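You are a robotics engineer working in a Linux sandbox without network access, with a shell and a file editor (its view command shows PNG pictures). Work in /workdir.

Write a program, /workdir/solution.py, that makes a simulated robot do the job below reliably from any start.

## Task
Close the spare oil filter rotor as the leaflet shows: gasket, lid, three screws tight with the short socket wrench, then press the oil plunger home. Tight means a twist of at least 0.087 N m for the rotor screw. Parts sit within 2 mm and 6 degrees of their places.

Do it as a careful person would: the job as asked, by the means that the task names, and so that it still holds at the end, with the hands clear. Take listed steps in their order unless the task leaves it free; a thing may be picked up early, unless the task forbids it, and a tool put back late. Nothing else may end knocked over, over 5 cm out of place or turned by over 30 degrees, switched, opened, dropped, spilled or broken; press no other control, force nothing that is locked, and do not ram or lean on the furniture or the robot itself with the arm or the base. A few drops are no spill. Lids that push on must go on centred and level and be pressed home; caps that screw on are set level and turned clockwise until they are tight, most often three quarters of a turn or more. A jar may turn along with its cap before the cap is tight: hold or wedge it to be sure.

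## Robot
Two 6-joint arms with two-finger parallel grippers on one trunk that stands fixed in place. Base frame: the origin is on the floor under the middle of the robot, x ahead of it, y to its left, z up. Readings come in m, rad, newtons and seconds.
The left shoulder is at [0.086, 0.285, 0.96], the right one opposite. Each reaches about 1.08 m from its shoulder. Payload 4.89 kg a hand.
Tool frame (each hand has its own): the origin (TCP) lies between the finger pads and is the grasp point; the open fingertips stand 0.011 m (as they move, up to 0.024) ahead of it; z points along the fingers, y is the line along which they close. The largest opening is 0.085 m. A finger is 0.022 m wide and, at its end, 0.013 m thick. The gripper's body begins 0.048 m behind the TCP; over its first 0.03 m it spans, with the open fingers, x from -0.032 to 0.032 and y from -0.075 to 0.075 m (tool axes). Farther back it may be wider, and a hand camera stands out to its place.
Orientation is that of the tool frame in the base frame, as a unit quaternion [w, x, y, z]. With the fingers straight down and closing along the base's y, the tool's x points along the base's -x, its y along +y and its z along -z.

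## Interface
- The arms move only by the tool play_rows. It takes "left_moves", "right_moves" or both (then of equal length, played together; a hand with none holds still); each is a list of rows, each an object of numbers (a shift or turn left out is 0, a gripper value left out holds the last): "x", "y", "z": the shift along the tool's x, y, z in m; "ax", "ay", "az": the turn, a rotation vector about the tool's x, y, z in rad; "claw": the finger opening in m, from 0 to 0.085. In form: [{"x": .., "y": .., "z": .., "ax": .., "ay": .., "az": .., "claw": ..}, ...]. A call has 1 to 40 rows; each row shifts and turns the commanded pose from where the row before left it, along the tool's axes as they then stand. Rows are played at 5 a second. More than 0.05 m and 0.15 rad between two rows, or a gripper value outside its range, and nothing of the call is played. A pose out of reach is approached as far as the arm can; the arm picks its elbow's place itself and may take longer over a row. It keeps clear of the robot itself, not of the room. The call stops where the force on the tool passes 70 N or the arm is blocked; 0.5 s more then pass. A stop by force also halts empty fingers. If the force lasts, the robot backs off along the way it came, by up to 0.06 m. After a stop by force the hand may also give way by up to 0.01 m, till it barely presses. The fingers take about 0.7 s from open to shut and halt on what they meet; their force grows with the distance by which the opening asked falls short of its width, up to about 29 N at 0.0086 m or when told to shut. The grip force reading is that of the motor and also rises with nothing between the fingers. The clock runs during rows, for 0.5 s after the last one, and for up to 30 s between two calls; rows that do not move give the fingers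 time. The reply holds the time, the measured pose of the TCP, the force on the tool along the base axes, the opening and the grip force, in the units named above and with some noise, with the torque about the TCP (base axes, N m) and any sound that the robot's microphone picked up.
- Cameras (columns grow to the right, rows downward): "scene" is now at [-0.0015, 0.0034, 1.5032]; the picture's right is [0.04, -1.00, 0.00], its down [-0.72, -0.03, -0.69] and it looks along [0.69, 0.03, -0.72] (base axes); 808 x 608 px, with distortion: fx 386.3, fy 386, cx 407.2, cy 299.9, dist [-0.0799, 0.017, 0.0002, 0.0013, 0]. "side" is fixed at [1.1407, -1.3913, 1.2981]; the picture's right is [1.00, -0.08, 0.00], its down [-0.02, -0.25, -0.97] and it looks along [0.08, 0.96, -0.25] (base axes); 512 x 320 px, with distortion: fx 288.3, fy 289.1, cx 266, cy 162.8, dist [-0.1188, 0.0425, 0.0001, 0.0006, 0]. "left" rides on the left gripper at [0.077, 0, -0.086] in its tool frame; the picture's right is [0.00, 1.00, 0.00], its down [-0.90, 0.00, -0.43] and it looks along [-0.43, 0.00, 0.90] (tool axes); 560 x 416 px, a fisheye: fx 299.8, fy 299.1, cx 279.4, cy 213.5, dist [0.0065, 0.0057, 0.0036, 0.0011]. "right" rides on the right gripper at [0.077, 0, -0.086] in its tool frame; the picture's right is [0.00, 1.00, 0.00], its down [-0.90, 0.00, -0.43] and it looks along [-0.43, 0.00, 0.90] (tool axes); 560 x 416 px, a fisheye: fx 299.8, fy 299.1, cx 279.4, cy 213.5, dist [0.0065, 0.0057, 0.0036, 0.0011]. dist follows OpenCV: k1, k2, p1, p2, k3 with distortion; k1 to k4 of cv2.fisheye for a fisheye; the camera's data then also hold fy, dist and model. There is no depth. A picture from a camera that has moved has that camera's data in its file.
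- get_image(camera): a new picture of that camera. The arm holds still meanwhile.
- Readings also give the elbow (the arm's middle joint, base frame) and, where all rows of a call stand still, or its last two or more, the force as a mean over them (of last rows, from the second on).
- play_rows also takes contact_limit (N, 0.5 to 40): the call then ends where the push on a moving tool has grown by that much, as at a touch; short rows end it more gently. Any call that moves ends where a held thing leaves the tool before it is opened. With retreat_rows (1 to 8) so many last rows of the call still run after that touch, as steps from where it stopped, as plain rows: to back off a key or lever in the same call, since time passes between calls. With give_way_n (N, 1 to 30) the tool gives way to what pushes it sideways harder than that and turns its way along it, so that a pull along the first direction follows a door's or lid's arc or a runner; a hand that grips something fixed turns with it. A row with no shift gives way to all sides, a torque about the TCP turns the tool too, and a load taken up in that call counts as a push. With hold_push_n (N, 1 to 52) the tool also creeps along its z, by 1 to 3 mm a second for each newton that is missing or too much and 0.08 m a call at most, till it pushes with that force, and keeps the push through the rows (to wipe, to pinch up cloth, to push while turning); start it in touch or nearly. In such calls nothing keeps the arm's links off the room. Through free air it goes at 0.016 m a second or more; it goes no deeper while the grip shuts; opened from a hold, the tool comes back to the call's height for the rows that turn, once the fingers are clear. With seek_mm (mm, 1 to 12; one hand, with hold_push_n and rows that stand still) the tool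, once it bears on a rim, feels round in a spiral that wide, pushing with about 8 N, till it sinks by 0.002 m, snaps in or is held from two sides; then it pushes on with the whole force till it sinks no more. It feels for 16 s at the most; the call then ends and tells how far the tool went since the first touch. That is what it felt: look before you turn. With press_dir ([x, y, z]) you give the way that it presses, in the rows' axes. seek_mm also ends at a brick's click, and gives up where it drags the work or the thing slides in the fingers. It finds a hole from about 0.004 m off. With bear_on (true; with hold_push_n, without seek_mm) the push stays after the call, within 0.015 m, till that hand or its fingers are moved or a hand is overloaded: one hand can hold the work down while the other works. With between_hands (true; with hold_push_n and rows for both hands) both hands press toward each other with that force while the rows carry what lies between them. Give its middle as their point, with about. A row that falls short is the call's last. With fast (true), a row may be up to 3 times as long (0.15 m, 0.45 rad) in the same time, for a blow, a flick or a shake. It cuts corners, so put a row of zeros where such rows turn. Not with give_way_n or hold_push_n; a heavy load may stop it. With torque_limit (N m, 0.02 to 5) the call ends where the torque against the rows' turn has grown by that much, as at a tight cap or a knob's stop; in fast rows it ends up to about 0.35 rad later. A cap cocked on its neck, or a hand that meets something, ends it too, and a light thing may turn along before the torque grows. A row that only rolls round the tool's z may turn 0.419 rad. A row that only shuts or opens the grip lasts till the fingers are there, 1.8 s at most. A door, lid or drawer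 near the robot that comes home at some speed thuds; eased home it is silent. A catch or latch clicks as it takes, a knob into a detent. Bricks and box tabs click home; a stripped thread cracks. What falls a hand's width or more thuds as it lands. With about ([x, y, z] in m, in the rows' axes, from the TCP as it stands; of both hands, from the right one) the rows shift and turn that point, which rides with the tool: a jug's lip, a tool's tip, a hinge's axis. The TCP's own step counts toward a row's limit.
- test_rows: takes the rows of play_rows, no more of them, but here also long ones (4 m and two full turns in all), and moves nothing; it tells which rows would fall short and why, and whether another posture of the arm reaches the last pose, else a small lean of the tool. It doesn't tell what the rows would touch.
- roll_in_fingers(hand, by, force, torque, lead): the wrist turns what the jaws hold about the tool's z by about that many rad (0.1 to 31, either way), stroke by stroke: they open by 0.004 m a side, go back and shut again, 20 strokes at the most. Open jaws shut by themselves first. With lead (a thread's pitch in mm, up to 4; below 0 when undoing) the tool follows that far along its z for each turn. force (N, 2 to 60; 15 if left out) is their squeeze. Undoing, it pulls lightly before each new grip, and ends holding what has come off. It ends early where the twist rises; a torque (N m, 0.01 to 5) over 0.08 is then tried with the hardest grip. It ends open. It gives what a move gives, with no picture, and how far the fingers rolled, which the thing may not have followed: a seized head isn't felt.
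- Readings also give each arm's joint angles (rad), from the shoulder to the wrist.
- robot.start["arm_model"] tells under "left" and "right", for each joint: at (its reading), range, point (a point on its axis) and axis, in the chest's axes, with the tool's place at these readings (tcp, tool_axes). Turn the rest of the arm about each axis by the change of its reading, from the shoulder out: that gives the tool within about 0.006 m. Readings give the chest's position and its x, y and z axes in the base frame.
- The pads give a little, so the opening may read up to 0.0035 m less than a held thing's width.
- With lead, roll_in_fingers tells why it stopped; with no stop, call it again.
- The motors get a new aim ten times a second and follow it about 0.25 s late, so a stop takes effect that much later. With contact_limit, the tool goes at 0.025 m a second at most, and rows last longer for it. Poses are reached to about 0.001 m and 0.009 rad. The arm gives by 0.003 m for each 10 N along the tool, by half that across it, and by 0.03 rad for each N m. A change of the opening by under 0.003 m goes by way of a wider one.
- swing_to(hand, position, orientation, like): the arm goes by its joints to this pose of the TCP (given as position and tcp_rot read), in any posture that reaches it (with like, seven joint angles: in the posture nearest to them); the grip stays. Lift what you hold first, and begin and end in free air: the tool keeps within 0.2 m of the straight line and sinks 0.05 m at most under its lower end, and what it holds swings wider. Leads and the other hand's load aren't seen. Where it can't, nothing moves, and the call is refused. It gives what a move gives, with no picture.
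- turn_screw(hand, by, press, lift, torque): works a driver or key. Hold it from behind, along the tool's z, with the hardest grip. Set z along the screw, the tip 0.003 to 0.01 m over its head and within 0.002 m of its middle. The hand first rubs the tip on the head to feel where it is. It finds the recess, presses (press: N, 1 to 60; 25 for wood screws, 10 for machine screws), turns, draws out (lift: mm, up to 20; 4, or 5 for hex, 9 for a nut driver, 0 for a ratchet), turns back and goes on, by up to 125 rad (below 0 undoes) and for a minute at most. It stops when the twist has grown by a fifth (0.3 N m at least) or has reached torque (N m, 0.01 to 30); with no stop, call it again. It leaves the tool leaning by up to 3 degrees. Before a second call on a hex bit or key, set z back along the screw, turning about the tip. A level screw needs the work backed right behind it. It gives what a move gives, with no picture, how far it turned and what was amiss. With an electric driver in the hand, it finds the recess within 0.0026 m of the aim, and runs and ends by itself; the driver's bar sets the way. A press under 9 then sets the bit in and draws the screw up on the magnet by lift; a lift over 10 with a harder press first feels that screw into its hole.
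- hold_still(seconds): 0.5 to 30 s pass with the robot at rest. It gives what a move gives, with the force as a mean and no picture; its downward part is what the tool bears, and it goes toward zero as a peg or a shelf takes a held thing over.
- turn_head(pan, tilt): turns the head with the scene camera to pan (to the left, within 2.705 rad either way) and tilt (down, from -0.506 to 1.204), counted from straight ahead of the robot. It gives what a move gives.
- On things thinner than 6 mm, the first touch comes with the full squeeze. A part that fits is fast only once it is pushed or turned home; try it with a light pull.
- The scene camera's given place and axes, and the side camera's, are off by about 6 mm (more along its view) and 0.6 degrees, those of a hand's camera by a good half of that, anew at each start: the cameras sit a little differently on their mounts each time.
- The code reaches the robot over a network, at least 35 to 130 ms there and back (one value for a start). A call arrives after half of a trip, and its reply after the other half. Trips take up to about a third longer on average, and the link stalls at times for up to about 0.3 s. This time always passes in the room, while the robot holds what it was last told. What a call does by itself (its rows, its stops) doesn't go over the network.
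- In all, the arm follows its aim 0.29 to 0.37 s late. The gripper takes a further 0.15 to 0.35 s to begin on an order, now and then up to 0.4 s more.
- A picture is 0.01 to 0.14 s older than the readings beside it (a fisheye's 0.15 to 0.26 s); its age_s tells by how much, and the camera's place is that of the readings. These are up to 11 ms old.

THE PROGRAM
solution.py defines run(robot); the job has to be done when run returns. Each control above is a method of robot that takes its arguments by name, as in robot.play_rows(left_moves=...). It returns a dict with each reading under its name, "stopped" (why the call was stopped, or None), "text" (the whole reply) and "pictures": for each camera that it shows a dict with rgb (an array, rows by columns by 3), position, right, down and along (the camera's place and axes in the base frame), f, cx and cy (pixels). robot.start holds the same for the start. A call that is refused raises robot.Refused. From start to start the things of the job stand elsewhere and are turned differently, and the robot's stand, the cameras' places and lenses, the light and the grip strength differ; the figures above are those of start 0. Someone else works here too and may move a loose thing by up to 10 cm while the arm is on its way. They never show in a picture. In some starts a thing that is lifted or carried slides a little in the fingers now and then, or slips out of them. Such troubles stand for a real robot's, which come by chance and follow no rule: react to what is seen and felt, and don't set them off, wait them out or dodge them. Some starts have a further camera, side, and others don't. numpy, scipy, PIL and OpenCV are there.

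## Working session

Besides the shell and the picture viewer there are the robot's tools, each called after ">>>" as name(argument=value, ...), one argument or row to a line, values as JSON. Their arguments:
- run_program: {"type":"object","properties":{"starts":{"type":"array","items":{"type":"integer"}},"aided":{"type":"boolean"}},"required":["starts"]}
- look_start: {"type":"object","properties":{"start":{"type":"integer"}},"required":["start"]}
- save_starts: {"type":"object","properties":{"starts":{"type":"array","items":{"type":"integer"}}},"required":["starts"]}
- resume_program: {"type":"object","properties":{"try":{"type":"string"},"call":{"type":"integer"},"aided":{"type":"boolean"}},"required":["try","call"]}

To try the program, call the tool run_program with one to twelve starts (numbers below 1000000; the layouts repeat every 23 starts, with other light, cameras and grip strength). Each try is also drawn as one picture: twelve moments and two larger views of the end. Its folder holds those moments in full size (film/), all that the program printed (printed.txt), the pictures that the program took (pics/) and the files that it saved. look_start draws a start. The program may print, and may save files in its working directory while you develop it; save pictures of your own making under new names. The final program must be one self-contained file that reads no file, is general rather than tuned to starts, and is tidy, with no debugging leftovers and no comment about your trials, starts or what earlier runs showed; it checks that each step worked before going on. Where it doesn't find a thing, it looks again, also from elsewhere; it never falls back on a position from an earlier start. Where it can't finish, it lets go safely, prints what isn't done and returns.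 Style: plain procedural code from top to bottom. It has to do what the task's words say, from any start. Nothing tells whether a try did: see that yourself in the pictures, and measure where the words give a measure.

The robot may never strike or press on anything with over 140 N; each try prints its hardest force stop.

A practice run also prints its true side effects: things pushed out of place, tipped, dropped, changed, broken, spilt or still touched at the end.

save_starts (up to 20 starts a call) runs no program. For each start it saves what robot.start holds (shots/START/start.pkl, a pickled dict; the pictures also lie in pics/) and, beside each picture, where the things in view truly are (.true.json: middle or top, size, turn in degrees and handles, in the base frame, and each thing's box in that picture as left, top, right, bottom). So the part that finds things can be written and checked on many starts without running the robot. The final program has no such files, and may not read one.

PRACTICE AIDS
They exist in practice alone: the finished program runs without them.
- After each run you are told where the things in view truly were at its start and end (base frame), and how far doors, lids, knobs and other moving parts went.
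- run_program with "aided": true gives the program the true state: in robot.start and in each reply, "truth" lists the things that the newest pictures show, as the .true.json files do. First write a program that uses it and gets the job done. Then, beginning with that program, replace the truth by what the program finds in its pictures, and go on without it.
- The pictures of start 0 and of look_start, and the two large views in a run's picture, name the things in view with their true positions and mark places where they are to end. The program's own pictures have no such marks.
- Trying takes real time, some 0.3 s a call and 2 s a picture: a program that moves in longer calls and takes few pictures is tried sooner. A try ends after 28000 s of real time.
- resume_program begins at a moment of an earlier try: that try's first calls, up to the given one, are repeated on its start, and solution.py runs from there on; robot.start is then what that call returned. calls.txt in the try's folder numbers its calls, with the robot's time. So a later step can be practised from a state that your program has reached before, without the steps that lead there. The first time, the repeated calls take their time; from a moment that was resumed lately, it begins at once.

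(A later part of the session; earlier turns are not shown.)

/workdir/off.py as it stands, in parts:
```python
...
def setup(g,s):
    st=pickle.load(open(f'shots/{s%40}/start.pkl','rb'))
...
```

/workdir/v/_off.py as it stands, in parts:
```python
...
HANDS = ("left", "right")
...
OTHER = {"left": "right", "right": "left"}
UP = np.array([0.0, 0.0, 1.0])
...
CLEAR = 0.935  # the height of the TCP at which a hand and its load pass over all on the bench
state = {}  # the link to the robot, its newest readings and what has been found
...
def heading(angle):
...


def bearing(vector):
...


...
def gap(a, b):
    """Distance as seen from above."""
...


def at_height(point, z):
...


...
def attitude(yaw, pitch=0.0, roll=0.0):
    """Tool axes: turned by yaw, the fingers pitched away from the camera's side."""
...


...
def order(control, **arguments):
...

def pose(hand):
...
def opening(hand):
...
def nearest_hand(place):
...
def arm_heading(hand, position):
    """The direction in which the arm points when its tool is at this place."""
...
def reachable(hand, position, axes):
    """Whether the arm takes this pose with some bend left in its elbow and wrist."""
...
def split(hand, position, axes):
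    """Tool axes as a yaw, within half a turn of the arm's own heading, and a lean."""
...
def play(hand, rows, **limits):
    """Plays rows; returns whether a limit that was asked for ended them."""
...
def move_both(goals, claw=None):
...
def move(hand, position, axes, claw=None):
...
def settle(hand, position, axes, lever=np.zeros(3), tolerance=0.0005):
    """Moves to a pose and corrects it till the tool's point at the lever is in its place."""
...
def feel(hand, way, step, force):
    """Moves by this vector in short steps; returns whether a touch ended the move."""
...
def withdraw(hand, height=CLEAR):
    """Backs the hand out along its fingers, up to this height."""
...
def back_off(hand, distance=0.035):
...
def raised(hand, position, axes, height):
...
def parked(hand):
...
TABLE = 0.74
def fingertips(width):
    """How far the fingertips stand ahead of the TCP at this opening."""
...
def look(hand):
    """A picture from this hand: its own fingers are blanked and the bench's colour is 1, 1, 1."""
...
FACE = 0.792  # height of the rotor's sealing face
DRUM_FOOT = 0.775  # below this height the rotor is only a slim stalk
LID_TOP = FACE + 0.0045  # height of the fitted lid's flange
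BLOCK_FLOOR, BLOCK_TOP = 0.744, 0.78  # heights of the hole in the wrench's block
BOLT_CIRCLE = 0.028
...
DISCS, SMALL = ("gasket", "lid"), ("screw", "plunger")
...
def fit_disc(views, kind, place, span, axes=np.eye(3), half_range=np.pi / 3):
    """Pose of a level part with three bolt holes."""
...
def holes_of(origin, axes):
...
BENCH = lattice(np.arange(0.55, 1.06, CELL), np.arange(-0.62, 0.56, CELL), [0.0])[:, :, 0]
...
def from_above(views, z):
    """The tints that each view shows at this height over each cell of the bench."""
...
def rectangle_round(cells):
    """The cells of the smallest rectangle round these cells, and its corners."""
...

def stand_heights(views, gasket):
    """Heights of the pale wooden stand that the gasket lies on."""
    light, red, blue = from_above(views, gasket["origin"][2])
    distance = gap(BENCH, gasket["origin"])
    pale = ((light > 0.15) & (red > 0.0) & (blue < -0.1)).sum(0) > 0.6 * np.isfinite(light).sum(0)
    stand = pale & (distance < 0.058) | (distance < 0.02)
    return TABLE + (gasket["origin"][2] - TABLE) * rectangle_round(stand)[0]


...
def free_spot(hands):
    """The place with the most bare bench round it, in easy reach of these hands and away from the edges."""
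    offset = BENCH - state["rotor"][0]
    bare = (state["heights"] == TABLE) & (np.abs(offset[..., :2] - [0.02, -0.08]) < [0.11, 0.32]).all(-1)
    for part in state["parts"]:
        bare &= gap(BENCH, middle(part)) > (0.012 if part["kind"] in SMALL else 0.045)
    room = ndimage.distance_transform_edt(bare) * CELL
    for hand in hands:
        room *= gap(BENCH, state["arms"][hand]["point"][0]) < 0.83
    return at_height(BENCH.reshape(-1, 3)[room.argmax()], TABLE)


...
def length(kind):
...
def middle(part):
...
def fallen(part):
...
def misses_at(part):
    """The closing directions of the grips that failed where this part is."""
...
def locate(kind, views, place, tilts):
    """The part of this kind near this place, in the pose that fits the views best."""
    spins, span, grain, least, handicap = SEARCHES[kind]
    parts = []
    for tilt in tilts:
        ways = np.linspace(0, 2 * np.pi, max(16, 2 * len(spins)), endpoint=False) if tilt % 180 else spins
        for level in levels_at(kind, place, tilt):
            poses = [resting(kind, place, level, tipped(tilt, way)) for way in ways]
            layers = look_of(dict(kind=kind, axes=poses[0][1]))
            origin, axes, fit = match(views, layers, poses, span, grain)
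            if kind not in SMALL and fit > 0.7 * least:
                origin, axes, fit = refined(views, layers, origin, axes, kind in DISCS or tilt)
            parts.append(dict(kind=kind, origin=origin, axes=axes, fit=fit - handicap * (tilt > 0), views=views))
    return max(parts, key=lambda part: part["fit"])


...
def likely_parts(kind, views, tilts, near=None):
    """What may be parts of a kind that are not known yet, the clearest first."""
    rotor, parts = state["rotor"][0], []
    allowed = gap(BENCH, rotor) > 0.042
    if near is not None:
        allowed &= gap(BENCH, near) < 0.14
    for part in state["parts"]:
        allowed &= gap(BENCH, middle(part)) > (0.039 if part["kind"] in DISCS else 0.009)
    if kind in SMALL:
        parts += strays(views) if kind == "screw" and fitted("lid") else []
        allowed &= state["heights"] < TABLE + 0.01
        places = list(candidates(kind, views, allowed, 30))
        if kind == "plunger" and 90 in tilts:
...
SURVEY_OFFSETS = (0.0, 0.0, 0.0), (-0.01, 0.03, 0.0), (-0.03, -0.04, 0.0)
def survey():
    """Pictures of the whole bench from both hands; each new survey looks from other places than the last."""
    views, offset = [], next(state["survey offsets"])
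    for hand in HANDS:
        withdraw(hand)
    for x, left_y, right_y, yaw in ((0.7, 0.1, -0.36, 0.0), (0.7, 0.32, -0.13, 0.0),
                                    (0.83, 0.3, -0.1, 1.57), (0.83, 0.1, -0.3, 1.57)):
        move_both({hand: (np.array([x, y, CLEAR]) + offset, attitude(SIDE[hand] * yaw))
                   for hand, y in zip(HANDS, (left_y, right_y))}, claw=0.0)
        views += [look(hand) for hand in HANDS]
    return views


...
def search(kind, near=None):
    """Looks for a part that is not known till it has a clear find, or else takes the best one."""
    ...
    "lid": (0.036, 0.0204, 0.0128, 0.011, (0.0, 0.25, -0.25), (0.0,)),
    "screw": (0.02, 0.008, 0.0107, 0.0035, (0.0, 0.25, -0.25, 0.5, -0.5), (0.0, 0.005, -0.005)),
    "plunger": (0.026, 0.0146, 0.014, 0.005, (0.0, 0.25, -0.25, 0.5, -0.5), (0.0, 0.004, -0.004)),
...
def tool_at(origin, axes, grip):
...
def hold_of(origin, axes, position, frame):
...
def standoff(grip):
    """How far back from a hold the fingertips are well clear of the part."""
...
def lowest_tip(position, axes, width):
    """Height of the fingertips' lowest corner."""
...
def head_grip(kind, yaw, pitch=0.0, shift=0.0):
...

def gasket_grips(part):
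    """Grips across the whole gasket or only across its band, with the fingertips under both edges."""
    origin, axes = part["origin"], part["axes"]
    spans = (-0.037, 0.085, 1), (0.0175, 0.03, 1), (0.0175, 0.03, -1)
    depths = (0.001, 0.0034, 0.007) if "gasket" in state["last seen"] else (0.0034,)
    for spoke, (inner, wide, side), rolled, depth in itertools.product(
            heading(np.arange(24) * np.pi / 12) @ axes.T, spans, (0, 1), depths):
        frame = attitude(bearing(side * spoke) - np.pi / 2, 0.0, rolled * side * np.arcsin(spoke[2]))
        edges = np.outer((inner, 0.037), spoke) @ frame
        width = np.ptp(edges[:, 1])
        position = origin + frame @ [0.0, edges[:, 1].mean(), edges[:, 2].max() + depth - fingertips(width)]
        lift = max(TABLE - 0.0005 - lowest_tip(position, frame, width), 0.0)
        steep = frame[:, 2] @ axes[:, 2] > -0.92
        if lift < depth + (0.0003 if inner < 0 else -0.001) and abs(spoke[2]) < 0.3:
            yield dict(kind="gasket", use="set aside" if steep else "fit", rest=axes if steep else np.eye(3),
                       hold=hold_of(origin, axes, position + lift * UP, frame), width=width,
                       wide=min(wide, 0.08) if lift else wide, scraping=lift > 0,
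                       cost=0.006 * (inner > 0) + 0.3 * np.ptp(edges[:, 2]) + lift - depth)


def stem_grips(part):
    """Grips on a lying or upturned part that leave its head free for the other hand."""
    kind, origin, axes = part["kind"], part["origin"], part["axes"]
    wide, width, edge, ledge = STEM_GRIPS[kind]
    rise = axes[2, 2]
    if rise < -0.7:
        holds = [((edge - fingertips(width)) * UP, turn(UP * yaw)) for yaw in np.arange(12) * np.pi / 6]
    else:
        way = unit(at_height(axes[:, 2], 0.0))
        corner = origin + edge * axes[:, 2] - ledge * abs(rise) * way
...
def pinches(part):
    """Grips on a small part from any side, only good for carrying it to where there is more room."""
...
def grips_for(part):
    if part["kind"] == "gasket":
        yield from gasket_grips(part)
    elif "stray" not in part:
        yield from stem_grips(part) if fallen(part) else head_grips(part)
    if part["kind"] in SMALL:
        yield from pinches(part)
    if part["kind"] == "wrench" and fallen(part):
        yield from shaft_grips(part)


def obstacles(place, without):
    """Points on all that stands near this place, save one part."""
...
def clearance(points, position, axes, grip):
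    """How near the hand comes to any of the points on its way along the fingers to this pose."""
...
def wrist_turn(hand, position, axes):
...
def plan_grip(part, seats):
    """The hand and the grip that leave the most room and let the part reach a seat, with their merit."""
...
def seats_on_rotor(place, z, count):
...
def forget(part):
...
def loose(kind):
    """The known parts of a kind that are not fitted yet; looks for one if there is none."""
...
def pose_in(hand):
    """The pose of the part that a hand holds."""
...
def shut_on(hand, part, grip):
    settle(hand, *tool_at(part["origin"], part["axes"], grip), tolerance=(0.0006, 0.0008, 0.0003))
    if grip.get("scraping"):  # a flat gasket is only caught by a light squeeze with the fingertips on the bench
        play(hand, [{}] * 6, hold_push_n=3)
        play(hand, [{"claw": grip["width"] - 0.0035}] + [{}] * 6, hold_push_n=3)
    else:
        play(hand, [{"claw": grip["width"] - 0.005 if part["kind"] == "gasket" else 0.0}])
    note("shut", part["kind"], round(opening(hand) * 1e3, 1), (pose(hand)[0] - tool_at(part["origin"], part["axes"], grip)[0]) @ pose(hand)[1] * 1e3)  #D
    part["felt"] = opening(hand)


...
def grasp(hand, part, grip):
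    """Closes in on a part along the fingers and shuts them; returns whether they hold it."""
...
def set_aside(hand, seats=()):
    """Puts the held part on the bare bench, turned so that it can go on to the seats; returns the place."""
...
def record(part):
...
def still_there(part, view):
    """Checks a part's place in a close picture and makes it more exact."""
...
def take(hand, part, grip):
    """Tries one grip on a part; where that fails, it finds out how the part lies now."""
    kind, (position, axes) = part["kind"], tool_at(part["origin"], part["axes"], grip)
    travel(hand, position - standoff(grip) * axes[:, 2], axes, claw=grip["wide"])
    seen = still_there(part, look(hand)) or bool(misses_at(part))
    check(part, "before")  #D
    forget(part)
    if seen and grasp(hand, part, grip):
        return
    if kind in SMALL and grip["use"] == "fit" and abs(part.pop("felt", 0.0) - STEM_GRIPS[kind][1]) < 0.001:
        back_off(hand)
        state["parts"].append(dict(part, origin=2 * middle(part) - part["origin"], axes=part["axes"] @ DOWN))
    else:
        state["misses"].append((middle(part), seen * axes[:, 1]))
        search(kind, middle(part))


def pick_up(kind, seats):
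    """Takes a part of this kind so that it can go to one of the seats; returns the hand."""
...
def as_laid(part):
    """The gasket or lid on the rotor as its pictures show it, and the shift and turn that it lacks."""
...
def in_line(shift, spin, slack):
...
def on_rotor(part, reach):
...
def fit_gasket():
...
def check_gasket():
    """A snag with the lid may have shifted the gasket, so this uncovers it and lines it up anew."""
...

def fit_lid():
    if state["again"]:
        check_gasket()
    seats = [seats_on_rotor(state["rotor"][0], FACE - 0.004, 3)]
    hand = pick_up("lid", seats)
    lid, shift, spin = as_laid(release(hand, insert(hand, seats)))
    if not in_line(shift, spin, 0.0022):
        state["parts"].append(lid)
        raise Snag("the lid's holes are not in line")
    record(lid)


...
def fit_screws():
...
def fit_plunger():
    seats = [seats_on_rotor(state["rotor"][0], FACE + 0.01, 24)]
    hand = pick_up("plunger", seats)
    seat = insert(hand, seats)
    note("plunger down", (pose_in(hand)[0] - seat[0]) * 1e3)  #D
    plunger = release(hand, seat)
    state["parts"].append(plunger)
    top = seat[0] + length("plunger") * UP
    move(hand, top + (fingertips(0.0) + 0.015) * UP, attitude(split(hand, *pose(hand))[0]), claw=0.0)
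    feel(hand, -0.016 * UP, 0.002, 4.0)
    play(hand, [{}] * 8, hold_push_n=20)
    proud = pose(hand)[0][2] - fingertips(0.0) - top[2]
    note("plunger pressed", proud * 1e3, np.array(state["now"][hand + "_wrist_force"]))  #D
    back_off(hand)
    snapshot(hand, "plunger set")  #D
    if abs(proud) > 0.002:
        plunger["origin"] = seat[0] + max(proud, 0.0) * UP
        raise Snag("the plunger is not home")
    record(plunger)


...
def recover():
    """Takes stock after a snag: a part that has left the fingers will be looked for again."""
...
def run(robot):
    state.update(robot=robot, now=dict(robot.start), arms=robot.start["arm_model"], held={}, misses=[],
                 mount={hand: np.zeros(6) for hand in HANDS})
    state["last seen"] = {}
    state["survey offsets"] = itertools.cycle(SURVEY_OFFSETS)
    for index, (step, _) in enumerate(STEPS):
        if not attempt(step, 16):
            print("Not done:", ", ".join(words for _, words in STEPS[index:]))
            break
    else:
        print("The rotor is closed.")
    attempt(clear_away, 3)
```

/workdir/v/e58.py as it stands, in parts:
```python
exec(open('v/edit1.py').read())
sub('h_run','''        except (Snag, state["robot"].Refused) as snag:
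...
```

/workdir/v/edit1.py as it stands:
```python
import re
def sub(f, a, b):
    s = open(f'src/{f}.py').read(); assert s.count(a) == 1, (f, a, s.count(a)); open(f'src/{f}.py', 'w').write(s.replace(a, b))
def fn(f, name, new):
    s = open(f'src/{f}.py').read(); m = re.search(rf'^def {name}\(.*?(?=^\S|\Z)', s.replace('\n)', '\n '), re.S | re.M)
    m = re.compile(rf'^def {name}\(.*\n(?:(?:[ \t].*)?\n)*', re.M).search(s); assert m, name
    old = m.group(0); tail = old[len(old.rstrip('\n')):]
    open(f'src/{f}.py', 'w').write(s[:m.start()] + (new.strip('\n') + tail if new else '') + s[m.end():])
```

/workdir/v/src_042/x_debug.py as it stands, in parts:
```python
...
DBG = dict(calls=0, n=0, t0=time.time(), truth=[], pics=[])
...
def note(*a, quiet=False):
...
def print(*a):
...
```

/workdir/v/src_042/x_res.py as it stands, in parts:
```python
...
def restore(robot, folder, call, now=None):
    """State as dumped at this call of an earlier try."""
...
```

```bash
cd /workdir; cp -r src v/src_043; cat > v/e59.py <<'E'
exec(open('v/edit1.py').read())
fn('a_core','travel','''def hover(hand, position, axes, claw=None, height=CLEAR):
    """Goes up and across at this height till the fingers point at a place; the other hand makes way."""
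    for each, level in ((OTHER[hand], CLEAR), (hand, height)):
        if pose(each)[0][2] < raised(each, *pose(each), level)[0][2] - 0.005:
            withdraw(each, level)
    move_both({hand: raised(hand, position, axes, height), OTHER[hand]: parked(OTHER[hand])}, claw)


def travel(hand, position, axes, claw=None, height=CLEAR):
    hover(hand, position, axes, claw, height)
    move(hand, position, axes)
''')
sub('f_steps','''    travel(hand, position - standoff(grip) * axes[:, 2], axes, claw=grip["wide"])
    seen = still_there(part, look(hand)) or bool(misses_at(part))
''','''    above = position - standoff(grip) * axes[:, 2]
    hover(hand, above, axes, grip["wide"])
    blocked = feel(hand, above - pose(hand)[0], 0.01, 10.0)
    seen = not blocked and (still_there(part, look(hand)) or bool(misses_at(part)))
''')
sub('d_find','''    parts = []
    for tilt in tilts:
''','''    parts, remote = [], 2 * max(gap(place, state["rotor"][0]) - 0.35, 0.0)  # other work lies farther out
    for tilt in tilts:
''')
sub('d_find','''            if kind not in SMALL and fit > 0.7 * least:''','''            if kind not in SMALL and fit > 0.5 * least:''')
sub('d_find','''            parts.append(dict(kind=kind, origin=origin, axes=axes, fit=fit - handicap * (tilt > 0), views=views))''','''            fit -= remote + handicap * (tilt > 0)
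            parts.append(dict(kind=kind, origin=origin, axes=axes, fit=fit, views=views))''')
sub('d_find','''    allowed = gap(BENCH, rotor) > 0.042
''','''    allowed = (gap(BENCH, rotor) > 0.042) & (gap(BENCH, rotor) < 0.48)
''')
sub('d_find','''(np.abs(offset[..., :2] - [0.02, -0.08]) < [0.11, 0.32])''','''(np.abs(offset[..., :2] - [0.02, -0.05]) < [0.11, 0.29])''')
fn('d_find','stand_heights','''def stand_heights(views, gasket):
    """Heights of the pale wooden frame that the gasket lies on."""
    light, red, blue = from_above(views, gasket["origin"][2])
    distance = gap(BENCH, gasket["origin"])
    pale = ((light > 0.15) & (red > 0.0) & (blue < -0.1)).sum(0) > 0.6 * np.isfinite(light).sum(0)
    outline = rectangle_round(pale & (distance < 0.058) | (distance < 0.02))[0]
    return TABLE + (gasket["origin"][2] - TABLE) * (outline - ndimage.grey_erosion(outline, 11))
''')
fn('e_plan','gasket_grips','''def gasket_grips(part):
    """Grips across the whole gasket or only across its band, with the fingertips under both edges."""
    origin, axes = part["origin"], part["axes"]
    spans = (-0.037, 0.085, 1), (0.0175, 0.03, 1), (0.0175, 0.03, -1)
    depths = (0.0018, 0.0034, 0.007) if "gasket" in state["last seen"] else (0.0034,)
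    for spoke, (inner, wide, side), rolled, depth in itertools.product(
            heading(np.arange(24) * np.pi / 12) @ axes.T, spans, (0, 1), depths):
        frame = attitude(bearing(side * spoke) - np.pi / 2, 0.0, rolled * side * np.arcsin(spoke[2]))
        edges = np.outer((inner, 0.037), spoke) @ frame
        width = np.ptp(edges[:, 1])
        position = origin + frame @ [0.0, edges[:, 1].mean(), edges[:, 2].max() + depth - fingertips(width)]
        steep = frame[:, 2] @ axes[:, 2] > -0.92
        if lowest_tip(position, frame, width) > TABLE - 0.0005 and abs(spoke[2]) < 0.3:
            yield dict(kind="gasket", use="set aside" if steep else "fit", rest=axes if steep else np.eye(3),
                       hold=hold_of(origin, axes, position, frame), width=width, wide=wide,
                       cost=0.006 * (inner > 0) + 0.3 * np.ptp(edges[:, 2]) - depth)


def scraping_grips(part):
    """Grips on a gasket that lies flat on the bench, where only the corners of pitched fingers catch it."""
    origin, axes = part["origin"], part["axes"]
    spans = (-0.037, 0.079, 1), (0.0207, 0.024, 1), (0.0207, 0.024, -1)
    for yaw, pitch, (inner, wide, side) in itertools.product(np.arange(24) * np.pi / 12, (0.35, -0.35), spans):
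        frame, width = attitude(yaw, pitch), 0.037 - inner
        position = origin + frame @ [0.009 * np.sign(frame[2, 0]), side * (0.037 + inner) / 2, -fingertips(width)]
        position[2] += TABLE - lowest_tip(position, frame, width)
        yield dict(kind="gasket", use="fit", rest=np.eye(3), hold=hold_of(origin, axes, position, frame),
                   width=width, wide=wide, cost=0.006 * (inner > 0), scraping=True)
''')
sub('e_plan','''        yield from gasket_grips(part)
''','''        yield from gasket_grips(part)
        yield from scraping_grips(part) if part["origin"][2] < TABLE + 0.003 else ()
''')
sub('f_steps','''    if grip.get("scraping"):  # a flat gasket is only caught by a light squeeze with the fingertips on the bench
''','''    if grip.get("scraping"):  # the fingertips rest on the bench, and a hard squeeze would ride over the edge
''')
sub('f_steps','''def fit_lid():
    if state["again"]:
        check_gasket()
''','''def press_on(hand, top, force):
    """Presses on the top of a part with shut fingers; returns by how much the part stands too high."""
    axes = attitude(split(hand, *pose(hand))[0])
    move(hand, top + (fingertips(0.0) + 0.015) * UP, axes, claw=0.0)
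    feel(hand, -0.016 * UP, 0.002, 4.0)
    play(hand, [{}] * 8, hold_push_n=force)
    proud = pose(hand)[0][2] - fingertips(0.0) - top[2]
    note("pressed", proud * 1e3, np.array(state["now"][hand + "_wrist_force"]))  #D
    back_off(hand)
    return proud


def lid_in_place():
    """Whether a lid that has left the fingers sits in its place after all."""
    if state["held"] or not on_rotor(loose("lid")[0], 0.004) or fallen(loose("lid")[0]):
        return False
    lid, shift, spin = as_laid(loose("lid")[0])
    hand, top = nearest_hand(lid["origin"]), at_height(lid["origin"], LID_SEAT + length("lid"))
    hover(hand, top, attitude(arm_heading(hand, top)), 0.0)
    return in_line(shift, spin, 0.0022) and abs(press_on(hand, top, 5)) < 0.002


def fit_lid():
    if state["again"] and lid_in_place():
        lid = loose("lid")[0]
        lid.update(origin=at_height(lid["origin"], LID_SEAT), axes=state["rotor"][1])
        return record(lid)
    if state["again"]:
        check_gasket()
''')
sub('f_steps','seats_on_rotor(state["rotor"][0], FACE - 0.004, 3)','seats_on_rotor(state["rotor"][0], LID_SEAT, 3)')
sub('c_match','''LID_TOP = FACE + 0.0045  # height of the fitted lid's flange
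''','''LID_SEAT, LID_TOP = FACE - 0.004, FACE + 0.0045  # heights of the fitted lid's foot and of its flange
''')
sub('f_steps','''    top = seat[0] + length("plunger") * UP
    move(hand, top + (fingertips(0.0) + 0.015) * UP, attitude(split(hand, *pose(hand))[0]), claw=0.0)
    feel(hand, -0.016 * UP, 0.002, 4.0)
    play(hand, [{}] * 8, hold_push_n=20)
    proud = pose(hand)[0][2] - fingertips(0.0) - top[2]
    note("plunger pressed", proud * 1e3, np.array(state["now"][hand + "_wrist_force"]))  #D
    back_off(hand)
''','''    proud = press_on(hand, seat[0] + length("plunger") * UP, 20)
''')
sub('h_run','''    state["survey offsets"] = itertools.cycle(SURVEY_OFFSETS)
''','')
sub('h_run','''held={}, misses=[],
                 mount=''','''held={}, misses=[],
                 surveys=0, mount=''')
sub('d_find','''    views, offset = [], next(state["survey offsets"])
''','''    views, offset = [], SURVEY_OFFSETS[state["surveys"] % len(SURVEY_OFFSETS)]
    state["surveys"] += 1
''')
E
python3 v/e59.py; cat > src/x_e8.py <<'E'


def experiment(robot):
    restore(robot, '043_start208', 64); state['held'] = {}; state['surveys'] = 0
    def truth(name):
        return [(t['centre'], t['tilt']) for t in DBG['truth'] if t['name'] == name]
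    global scraping_grips
    keep = scraping_grips
    for rep in range(8):
        band = rep % 2
        scraping_grips = lambda part: (q for q in keep(part) if (q['width'] < 0.03) == band and (tool_at(part['origin'], part['axes'], q)[1][2, 0] > 0) == (rep // 2 % 2))
        try:
            part = loose('gasket')[0]; _, hand, grip = plan_grip(part, [])
            if hand is None: note('TRY none', rep); continue
            position, axes = tool_at(part['origin'], part['axes'], grip)
            travel(hand, position - standoff(grip) * axes[:, 2], axes, claw=grip['wide']); still_there(part, look(hand)); forget(part)
            ok = grasp(hand, part, grip); note('TRY', rep, 'band', band, 'grasp', ok, opening(hand) * 1e3)
            if ok:
                here, R = pose(hand); move(hand, here + 0.05 * UP, R); move(hand, here + [-0.05, -0.1, 0.1], R); look(hand); note('TRY lifted', str(truth('rotor gasket')), pose_in(hand)[0], opening(hand) * 1e3)
                set_aside(hand)
        except Snag as s: note('TRY snag', str(s)[:70]); recover()
    rng = np.random.default_rng(1)
    for k in range(26):
        gentle = k < 16
        screws = [p for p in state['parts'] if p['kind'] == 'screw']
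        if not screws: break
        part = screws[0]; opts = []
        for yaw in rng.uniform(0, 2 * np.pi, 30):
            for hand in HANDS:
                grip = head_grip('screw', yaw, 0.5 * rng.choice([-1, 1])); tool = tool_at(part['origin'], part['axes'], grip)
                if not opts and clearance(obstacles(middle(part), part), *tool, grip) > 0.006 and reachable(hand, *tool) and wrist_turn(hand, *tool) < 1.5: opts.append((hand, grip, tool))
        if not opts: forget(part); continue
        hand, grip, (position, axes) = opts[0]
        travel(hand, position - standoff(grip) * axes[:, 2], axes, claw=grip['wide'])
        if not still_there(part, look(hand)): note('TRY gone', str(truth('rotor screw'))); forget(part); continue
        position, axes = tool_at(part['origin'], part['axes'], grip); settle(hand, position, axes, tolerance=(0.0006, 0.0008, 0.0003))
        w1 = 0
        if gentle: order('play_rows', **{hand + '_moves': [{'claw': 0.007}]}); w1 = opening(hand)
        order('play_rows', **{hand + '_moves': [{'claw': 0.0}]}); w2 = opening(hand)
        look(hand); t = min(truth('rotor screw'), key=lambda t: gap(t[0], part['origin']))
        note('TRY screw gentle', gentle, round(w1 * 1e3, 1), round(w2 * 1e3, 1), t[1])
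        order('play_rows', **{hand + '_moves': [{'claw': 0.02}]}); back_off(hand)
        if w2 < 0.007: forget(part)
E
./build.sh dev src/x_res.py src/x_e8.py
```

```text
2057 solution.py
```

>>> resume_program(
  try="043_start208",
  call=64,
  aided=true,
)

```text
start 208: the program ran to its end; ended at 559 s after 261 calls; force stops 0; side effects: none; picture: runs/045_start208/film.png
truly, at the start (base frame, m): rotor gasket middle [0.725, 0.23, 0.753], turned -65.0 degrees; rotor lid middle [0.837, 0.197, 0.752], turned 107.0 degrees; rotor screw middle [0.722, -0.229, 0.748], turned -81.0 degrees; oil plunger middle [0.802, -0.216, 0.751], turned -108.0 degrees; short socket wrench middle [0.85, -0.13, 0.807], turned 0.0 degrees
truly, at the end (base frame, m): rotor gasket middle [0.788, 0.267, 0.741], turned -88.0 degrees; rotor lid middle [0.837, 0.197, 0.752], turned 107.0 degrees; rotor screw middle [0.726, -0.223, 0.744], turned -58.0 degrees; rotor screw middle [0.681, 0.042, 0.744], turned 112.0 degrees; rotor screw middle [0.668, 0.162, 0.745], turned 25.0 degrees; oil plunger middle [0.802, -0.216, 0.751], turned -108.0 degrees; wing nut middle [0.785, -0.52, 0.851], turned -90.0 degrees; air cleaner cover middle [0.785, -0.52, 0.814], turned -90.0 degrees; short socket wrench middle [0.85, -0.13, 0.807], turned 0.0 degrees; clogged air filter middle [0.84, -0.355, 0.775], turned -90.0 degrees; oil filter leaflet middle [1.026, 0.07, 0.873], turned -90.0 degrees; red scrap tray middle [0.785, -0.705, 0.756], turned -90.0 degrees; air cleaner leaflet middle [1.026, -0.52, 0.873], turned -90.0 degrees
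0 snags
```

```bash
cd /workdir; grep -E "TRY|CRASH" runs/045*/log.txt | sed -E 's/^[0-9]+s\/[0-9]+ \[c[0-9]+ p[0-9]+\] TRY //' | cut -c1-150
```

```text
0 band 0 grasp True 72.7
lifted [([0.738, 0.171, 0.84], 1)] [0.7392,0.1709,0.839] 72.7
1 band 1 grasp True 14.9
snag stopped in row 3 (left hand): the held thing left the tool; the comman
2 band 0 grasp True 72.2
snag stopped in row 3 (left hand): the held thing left the tool; the comman
3 band 1 grasp True 14.7
snag stopped in row 3 (left hand): the held thing left the tool; the comman
4 band 0 grasp True 72.7
lifted [([0.736, 0.168, 0.84], 5)] [0.7375,0.1673,0.8394] 72.7
5 band 1 grasp True 14.9
snag stopped in row 3 (left hand): the held thing left the tool; the comman
6 band 0 grasp True 72.0
lifted [([0.787, 0.267, 0.741], 0)] [0.7398,0.1669,0.8407] 71.0
snag the gasket has left the fingers
7 band 1 grasp True 15.0
snag stopped in row 3 (left hand): the held thing left the tool; the comman
screw gentle True 7.4 0.0 71
screw gentle True 9.2 9.2 2
screw gentle True 7.3 7.3 17
gone [([0.726, -0.223, 0.744], 71)]
screw gentle True 8.5 8.5 7
screw gentle True 7.2 0.0 100
```

```bash
cd /workdir; cat > v/e60.py <<'E'
exec(open('v/edit1.py').read())
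sub('e_plan','0.0035, (0.0, 0.25, -0.25, 0.5, -0.5), (0.0, 0.005, -0.005))','0.0035, (0.0, 0.25, -0.25), (0.0, 0.005, -0.005))')
fn('e_plan','scraping_grips','''def scraping_grips(part):
    """Grips across a gasket that lies flat on the bench, where only the corners of pitched fingers catch it."""
    origin, axes = part["origin"], part["axes"]
    for yaw, pitch in itertools.product(np.arange(24) * np.pi / 12, (0.35, -0.35)):
        frame = attitude(yaw, pitch)
        position = origin + frame @ [0.009 * np.sign(frame[2, 0]), 0.0, -fingertips(0.074)]
        position[2] += TABLE - lowest_tip(position, frame, 0.074)
        yield dict(kind="gasket", use="fit", rest=np.eye(3), hold=hold_of(origin, axes, position, frame),
                   width=0.074, wide=0.079, cost=0.0, scraping=True)
''')
sub('f_steps','''    if grip.get("scraping"):  # the fingertips rest on the bench, and a hard squeeze would ride over the edge
        play(hand, [{}] * 6, hold_push_n=3)
        play(hand, [{"claw": grip["width"] - 0.0035}] + [{}] * 6, hold_push_n=3)
    else:
        play(hand, [{"claw": grip["width"] - 0.005 if part["kind"] == "gasket" else 0.0}])
''','''    shut = {"claw": grip["width"] - 0.005 if part["kind"] == "gasket" else 0.0}
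    if grip.get("scraping"):  # unless they press on the bench, the fingertips ride over the edge
        play(hand, [{}] * 8, hold_push_n=14)
        play(hand, [shut] + [{}] * 6, hold_push_n=14)
    else:
        play(hand, [shut])
''')
E
python3 v/e60.py; cat > t63.py <<'E'
import warnings; warnings.simplefilter('ignore')
from t59 import *
for run in ['042_start%d'%s for s in range(100,112)]+['043_start%d'%s for s in range(200,212)]:
    setup(g,int(run.split('start')[1])); f=sorted(glob.glob(f'runs/{run}/state_*fit_screws.z')) or sorted(glob.glob(f'runs/{run}/state_*fit_gasket.z'))
    state.update(pickle.loads(zlib.decompress(open(f[0],'rb').read()))); state['misses']=[]; out=[]
    if run.endswith('209'): state['parts'].append(dict(kind='screw',origin=np.array([0.764,-0.13,0.74]),axes=np.eye(3)))
    for p in state['parts']:
        if p['kind'] in SMALL:
            seats=[seats_on_rotor(h,FACE,24) for h in holes_of(*state['rotor'])] if p['kind']=='screw' else [seats_on_rotor(state['rotor'][0],FACE+0.01,24)]
            m,h,q=plan_grip(p,seats); t=tool_at(p['origin'],p['axes'],q); room=clearance(obstacles(middle(p),p),*t,q)
            if m<0.006: out.append((p['kind'],np.round(p['origin'][:2],3).tolist(),h,q['use'],round(float(np.arccos(-t[1][2,2]-1e-9)),2),round(room*1e3,1)))
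    print(run,int(run.split('start')[1])%23,out,flush=True)
E
python3 t63.py
```

```text
042_start100 8 []
042_start101 9 [('screw', [0.708, 0.011], 'left', 'fit', 0.25, 6.1)]
042_start102 10 [('screw', [0.701, -0.069], 'right', 'fit', 0.0, 8.7)]
042_start103 11 []
042_start104 12 []
042_start105 13 [('plunger', [0.809, -0.074], 'left', 'fit', 0.5, 15.7)]
042_start106 14 []
042_start107 15 []
042_start108 16 [('plunger', [0.848, 0.178], 'left', 'fit', 0.25, 10.2)]
042_start109 17 []
042_start110 18 []
042_start111 19 []
043_start200 16 [('plunger', [0.848, 0.179], 'left', 'fit', 0.25, 10.2)]
043_start201 17 []
043_start202 18 [('screw', [0.691, -0.172], 'right', 'fit', 0.25, 7.3)]
043_start203 19 [('screw', [0.663, -0.002], 'right', 'fit', 0.0, 7.6)]
043_start204 20 [('screw', [0.806, -0.152], 'right', 'fit', 0.25, 0.1)]
043_start205 21 [('plunger', [0.817, -0.089], 'right', 'fit', 0.5, 14.5), ('screw', [0.823, -0.255], 'right', 'set aside', 0.6, 11.2)]
043_start206 22 []
043_start207 0 []
043_start208 1 []
043_start209 2 [('screw', [0.764, -0.13], 'right', 'fit', 0.25, -1.0)]
043_start210 3 [('screw', [0.865, -0.196], 'right', 'fit', 0.25, 5.9)]
043_start211 4 []
```

```bash
cd /workdir; cat > src/x_e8.py <<'E'


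def experiment(robot):
    restore(robot, '043_start208', 64); state['held'] = {}; state['surveys'] = 0
    def truth(name):
        return [(t['centre'], t['tilt']) for t in DBG['truth'] if t['name'] == name]
    for rep in range(4):
        try:
            hand = pick_up('gasket', [])
            here, R = pose(hand); move(hand, here + 0.05 * UP, R); move(hand, here + [-0.05, -0.1, 0.1], R); look(hand); note('TRY lifted', str(truth('rotor gasket')), pose_in(hand)[0], opening(hand) * 1e3)
            set_aside(hand)
        except Snag as s: note('TRY snag', str(s)[:70]); recover()
    rng = np.random.default_rng(1)
    screws = [p for p in state['parts'] if p['kind'] == 'screw']
    for part, (pitch, drop) in zip(screws, ((0.5, 0.0012), (0.25, 0.0))):
      for k in range(10):
        opts = []
        for yaw in rng.uniform(0, 2 * np.pi, 30):
            for hand in HANDS:
                grip = head_grip('screw', yaw, pitch * rng.choice([-1, 1]), rng.choice([0, 0.005, -0.005])); grip['hold'] = (grip['hold'][0] - drop * UP, grip['hold'][1]); tool = tool_at(part['origin'], part['axes'], grip)
                if not opts and clearance(obstacles(middle(part), part), *tool, grip) > 0.006 and reachable(hand, *tool) and wrist_turn(hand, *tool) < 1.5: opts.append((hand, grip, tool))
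        if not opts: continue
        hand, grip, (position, axes) = opts[0]
        travel(hand, position - standoff(grip) * axes[:, 2], axes, claw=grip['wide'])
        if not still_there(part, look(hand)): note('TRY gone'); break
        position, axes = tool_at(part['origin'], part['axes'], grip); settle(hand, position, axes, tolerance=(0.0006, 0.0008, 0.0003))
        order('play_rows', **{hand + '_moves': [{'claw': 0.0}]}); w2 = opening(hand)
        look(hand); t = min(truth('rotor screw'), key=lambda t: gap(t[0], part['origin']))
        note('TRY screw', pitch, round(w2 * 1e3, 1), t[1], (pose(hand)[0] - position) @ axes * 1e3)
        order('play_rows', **{hand + '_moves': [{'claw': 0.02}]}); back_off(hand)
        if w2 < 0.007: break
    part = screws[2]; global grips_for
    grips_for = lambda p: (q for q in pinches(p) if -0.92 < tool_at(p['origin'], p['axes'], q)[1][2, 2] < -0.8 and q['cost'] > 0.013)
    for k in range(5):
        _, hand, grip = plan_grip(part, []); take(hand, part, grip)
        if hand not in state['held']: note('TRY pinch missed'); break
        w = opening(hand); spot = set_aside(hand); part = search('screw', spot)
        note('TRY pinch', w * 1e3, grip['cost'], min(truth('rotor screw'), key=lambda t: gap(t[0], spot)))
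        if fallen(part): break
E
./build.sh dev src/x_res.py src/x_e8.py
```

```text
2053 solution.py
```

>>> resume_program(
  try="043_start208",
  call=64,
  aided=true,
)

```text
start 208: the program ran to its end; ended at 820 s after 394 calls; force stops 0; side effects: none; picture: runs/046_start208/film.png
truly, at the start (base frame, m): rotor gasket middle [0.725, 0.23, 0.753], turned -65.0 degrees; rotor lid middle [0.837, 0.197, 0.752], turned 107.0 degrees; rotor screw middle [0.722, -0.229, 0.748], turned -81.0 degrees; oil plunger middle [0.802, -0.216, 0.751], turned -108.0 degrees; short socket wrench middle [0.85, -0.13, 0.807], turned 0.0 degrees
truly, at the end (base frame, m): rotor gasket middle [0.788, 0.268, 0.741], turned -90.0 degrees; rotor lid middle [0.837, 0.197, 0.752], turned 107.0 degrees; rotor screw middle [0.723, -0.229, 0.748], turned -69.0 degrees; rotor screw middle [0.672, 0.043, 0.744], turned -164.0 degrees; rotor screw middle [0.789, 0.268, 0.748], turned -31.0 degrees; oil plunger middle [0.802, -0.216, 0.751], turned -108.0 degrees; wing nut middle [0.785, -0.52, 0.851], turned -90.0 degrees; air cleaner cover middle [0.785, -0.52, 0.814], turned -90.0 degrees; oil filter leaflet middle [1.026, 0.07, 0.873], turned -90.0 degrees; clogged air filter middle [0.84, -0.355, 0.775], turned -90.0 degrees; short socket wrench middle [0.85, -0.13, 0.807], turned 0.0 degrees; red scrap tray middle [0.785, -0.705, 0.756], turned -90.0 degrees; air cleaner leaflet middle [1.026, -0.52, 0.873], turned -90.0 degrees
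0 snags
```

```bash
cd /workdir; grep -E "TRY|CRASH|shut gasket" runs/046*/log.txt | sed -E 's/^[0-9]+s\/[0-9]+ \[c[0-9]+ p[0-9]+\] //' | cut -c1-150
```

```text
shut gasket 72.8 [0.9,0.32,0.25]
TRY lifted [([0.738, 0.171, 0.84], 6)] [0.7388,0.1714,0.8401] 72.8
shut gasket 72.4 [-0.03,0.25,-0.29]
TRY snag stopped in row 3 (left hand): the held thing left the tool; the comman
shut gasket 72.1 [0.24,-0.48,-0.3]
TRY snag stopped in row 3 (left hand): the held thing left the tool; the comman
shut gasket 73.0 [0.65,0.11,0.17]
TRY snag stopped in row 3 (left hand): the held thing left the tool; the comman
TRY screw 0.5 9.1 3 [-0.37,-0.2,-0.39]
TRY screw 0.5 9.1 1 [-0.12,0.46,-0.31]
TRY screw 0.5 8.3 4 [-0.04,0.71,-0.24]
TRY screw 0.5 9.3 0 [-0.44,0.22,-0.36]
TRY screw 0.5 9.2 1 [-0.1,-0.18,-0.54]
TRY screw 0.5 9.2 2 [0.24,-0.43,-0.36]
TRY screw 0.5 8.3 8 [-0.09,0.34,0.71]
TRY gone
TRY screw 0.25 9.2 5 [-0.33,0.47,0.17]
TRY screw 0.25 9.4 2 [-0.41,0.24,-0.05]
TRY screw 0.25 9.1 1 [-1.04,-0.19,0.28]
TRY screw 0.25 9.4 7 [0.6,-0.61,-0.07]
TRY screw 0.25 9.2 6 [-0.77,0.25,-0.2]
TRY screw 0.25 8.6 4 [-0.24,0.27,-0.2]
TRY screw 0.25 8.4 2 [0.12,-0.74,0.39]
TRY screw 0.25 8.1 5 [-0.13,0.73,-0.29]
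TRY screw 0.25 8.0 1 [-0.03,0.64,-0.32]
TRY screw 0.25 8.2 5 [-0.64,0.66,0.01]
TRY pinch 10.1 0.0134 ([0.79, 0.267, 0.748], 0)
TRY pinch 10.1 0.0134 ([0.79, 0.268, 0.748], 0)
TRY pinch 10.1 0.0134 ([0.79, 0.268, 0.748], 0)
TRY pinch 9.9 0.0134 ([0.789, 0.268, 0.748], 0)
TRY pinch 9.9 0.0134 ([0.789, 0.268, 0.748], 0)
```

```bash
cd /workdir; cat > src/x_e8.py <<'E'


def experiment(robot):
    restore(robot, '043_start208', 64); state['held'] = {}; state['surveys'] = 0
    c = np.array([0.7875, 0.2705, 0.74]); hand = 'left'
    hover(hand, c, attitude(0.0), 0.085)
    def truth():
        return [(t['centre'][2], t['tilt']) for t in DBG['truth'] if t['name'] == 'rotor gasket']
    V = [(0.35, 3, 0.009, 0.0715), (0.35, 3, 0.011, 0.0715), (0.35, 3, 0.010, 0.0725), (0.55, 3, 0.011, 0.0715)]
    for rep, (yaw, sign) in enumerate(((-0.27, 1), (0.08, -1), (-0.5, 1), (0.3, -1), (0.0, 1))):
      for pitch, push, corner, claw in V:
        name = str((pitch, push, corner, claw))
        move(hand, at_height(c, 0.80), attitude(yaw), claw=0.085)
        c, _, fit = fit_disc([look(hand)], 'gasket', c, 0.02)
        if fit < 0.25: c = search('gasket', c)['origin']; state['parts'].pop(); travel(hand, at_height(c, 0.80), attitude(yaw), claw=0.085)
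        R = attitude(yaw, pitch * sign)
        p = c + R @ [corner * np.sign(R[2, 0]), 0.0, -fingertips(0.074)]; p[2] += TABLE - lowest_tip(p, R, 0.074)
        move(hand, p + 0.012 * UP, R, claw=0.079); settle(hand, p, R)
        play(hand, [{}] * 6, hold_push_n=push)
        try: play(hand, [{'claw': claw}] + [{}] * 5, hold_push_n=push)
        except Snag as s: pass
        w2, g2 = opening(hand), state['now'][hand + '_grasp_force']
        here, R = pose(hand); lost = ''
        try:
            lost = 'lost on lift'; move(hand, here - 0.06 * R[:, 2], R); lost = 'lost on way'; move(hand, here + [-0.02, -0.09, 0.09], R); move(hand, here + 0.02 * UP, R); lost = ''
        except Snag as s: pass
        look(hand); note('TRY', name, sign, round(w2 * 1e3, 1), g2, round(opening(hand) * 1e3, 1), lost, str(truth()))
        try: move(hand, here + 0.002 * UP, R)
        except Snag as s: pass
        order('play_rows', **{hand + '_moves': [{'claw': 0.082}]})
E
./build.sh dev src/x_res.py src/x_e8.py
```

```text
2044 solution.py
```

>>> resume_program(
  try="043_start208",
  call=64,
  aided=true,
)

```text
start 208: the program ran to its end; ended at 444 s after 256 calls; force stops 0; side effects: none; picture: runs/047_start208/film.png
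truly, at the start (base frame, m): rotor gasket middle [0.725, 0.23, 0.753], turned -65.0 degrees; rotor lid middle [0.837, 0.197, 0.752], turned 107.0 degrees; rotor screw middle [0.722, -0.229, 0.748], turned -81.0 degrees; oil plunger middle [0.802, -0.216, 0.751], turned -108.0 degrees; short socket wrench middle [0.85, -0.13, 0.807], turned 0.0 degrees
truly, at the end (base frame, m): rotor gasket middle [0.807, 0.282, 0.741], turned -64.0 degrees; rotor lid middle [0.837, 0.195, 0.752], turned 106.0 degrees; rotor screw middle [0.722, -0.229, 0.748], turned -81.0 degrees; rotor screw middle [0.674, 0.038, 0.748], turned 143.0 degrees; rotor screw middle [0.674, 0.155, 0.748], turned -30.0 degrees; oil plunger middle [0.802, -0.216, 0.751], turned -108.0 degrees; wing nut middle [0.785, -0.52, 0.851], turned -90.0 degrees; air cleaner cover middle [0.785, -0.52, 0.814], turned -90.0 degrees; oil filter leaflet middle [1.026, 0.07, 0.873], turned -90.0 degrees; clogged air filter middle [0.84, -0.355, 0.775], turned -90.0 degrees; short socket wrench middle [0.85, -0.13, 0.807], turned 0.0 degrees; red scrap tray middle [0.785, -0.705, 0.756], turned -90.0 degrees; air cleaner leaflet middle [1.026, -0.52, 0.873], turned -90.0 degrees
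0 snags
```

```bash
cd /workdir; grep -E "TRY|CRASH|QUIT" runs/047*/log.txt | sed -E 's/^[0-9]+s\/[0-9]+ \[c[0-9]+ p[0-9]+\] //' | cut -c1-150 | sort -s -k2,5
```

```text
TRY (0.35, 3, 0.009, 0.0715) 1 72.9 2.9 71.5  [(0.741, 0)]
TRY (0.35, 3, 0.009, 0.0715) -1 85.1 0.1 71.4  [(0.741, 0)]
TRY (0.35, 3, 0.009, 0.0715) 1 72.8 4.0 71.7 lost on lift [(0.741, 0)]
TRY (0.35, 3, 0.009, 0.0715) -1 72.8 2.9 72.8  [(0.761, 0)]
TRY (0.35, 3, 0.009, 0.0715) 1 71.6 0.1 71.6  [(0.741, 0)]
TRY (0.35, 3, 0.01, 0.0725) 1 75.4 0.8 72.3  [(0.741, 0)]
TRY (0.35, 3, 0.01, 0.0725) -1 72.8 1.4 72.8  [(0.76, 0)]
TRY (0.35, 3, 0.01, 0.0725) 1 72.8 0.5 72.5  [(0.741, 0)]
TRY (0.35, 3, 0.01, 0.0725) -1 72.7 0.9 72.7  [(0.741, 0)]
TRY (0.35, 3, 0.01, 0.0725) 1 72.3 6.7 72.8 lost on lift [(0.741, 0)]
TRY (0.35, 3, 0.011, 0.0715) 1 72.6 6.1 70.3 lost on lift [(0.741, 0)]
TRY (0.35, 3, 0.011, 0.0715) -1 72.4 29.8 72.8 lost on lift [(0.741, 0)]
TRY (0.35, 3, 0.011, 0.0715) 1 72.8 1.5 72.0  [(0.741, 0)]
TRY (0.35, 3, 0.011, 0.0715) -1 72.4 1.1 72.1  [(0.741, 0)]
TRY (0.35, 3, 0.011, 0.0715) 1 72.0 0.3 72.0  [(0.741, 0)]
TRY (0.55, 3, 0.011, 0.0715) 1 73.0 2.6 71.0  [(0.741, 0)]
TRY (0.55, 3, 0.011, 0.0715) -1 72.8 4.2 72.8  [(0.76, 0)]
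TRY (0.55, 3, 0.011, 0.0715) 1 72.7 2.6 71.2  [(0.741, 0)]
TRY (0.55, 3, 0.011, 0.0715) -1 72.5 1.4 72.5  [(0.761, 0)]
TRY (0.55, 3, 0.011, 0.0715) 1 73.5 1.9 73.5  [(0.76, 0)]
```

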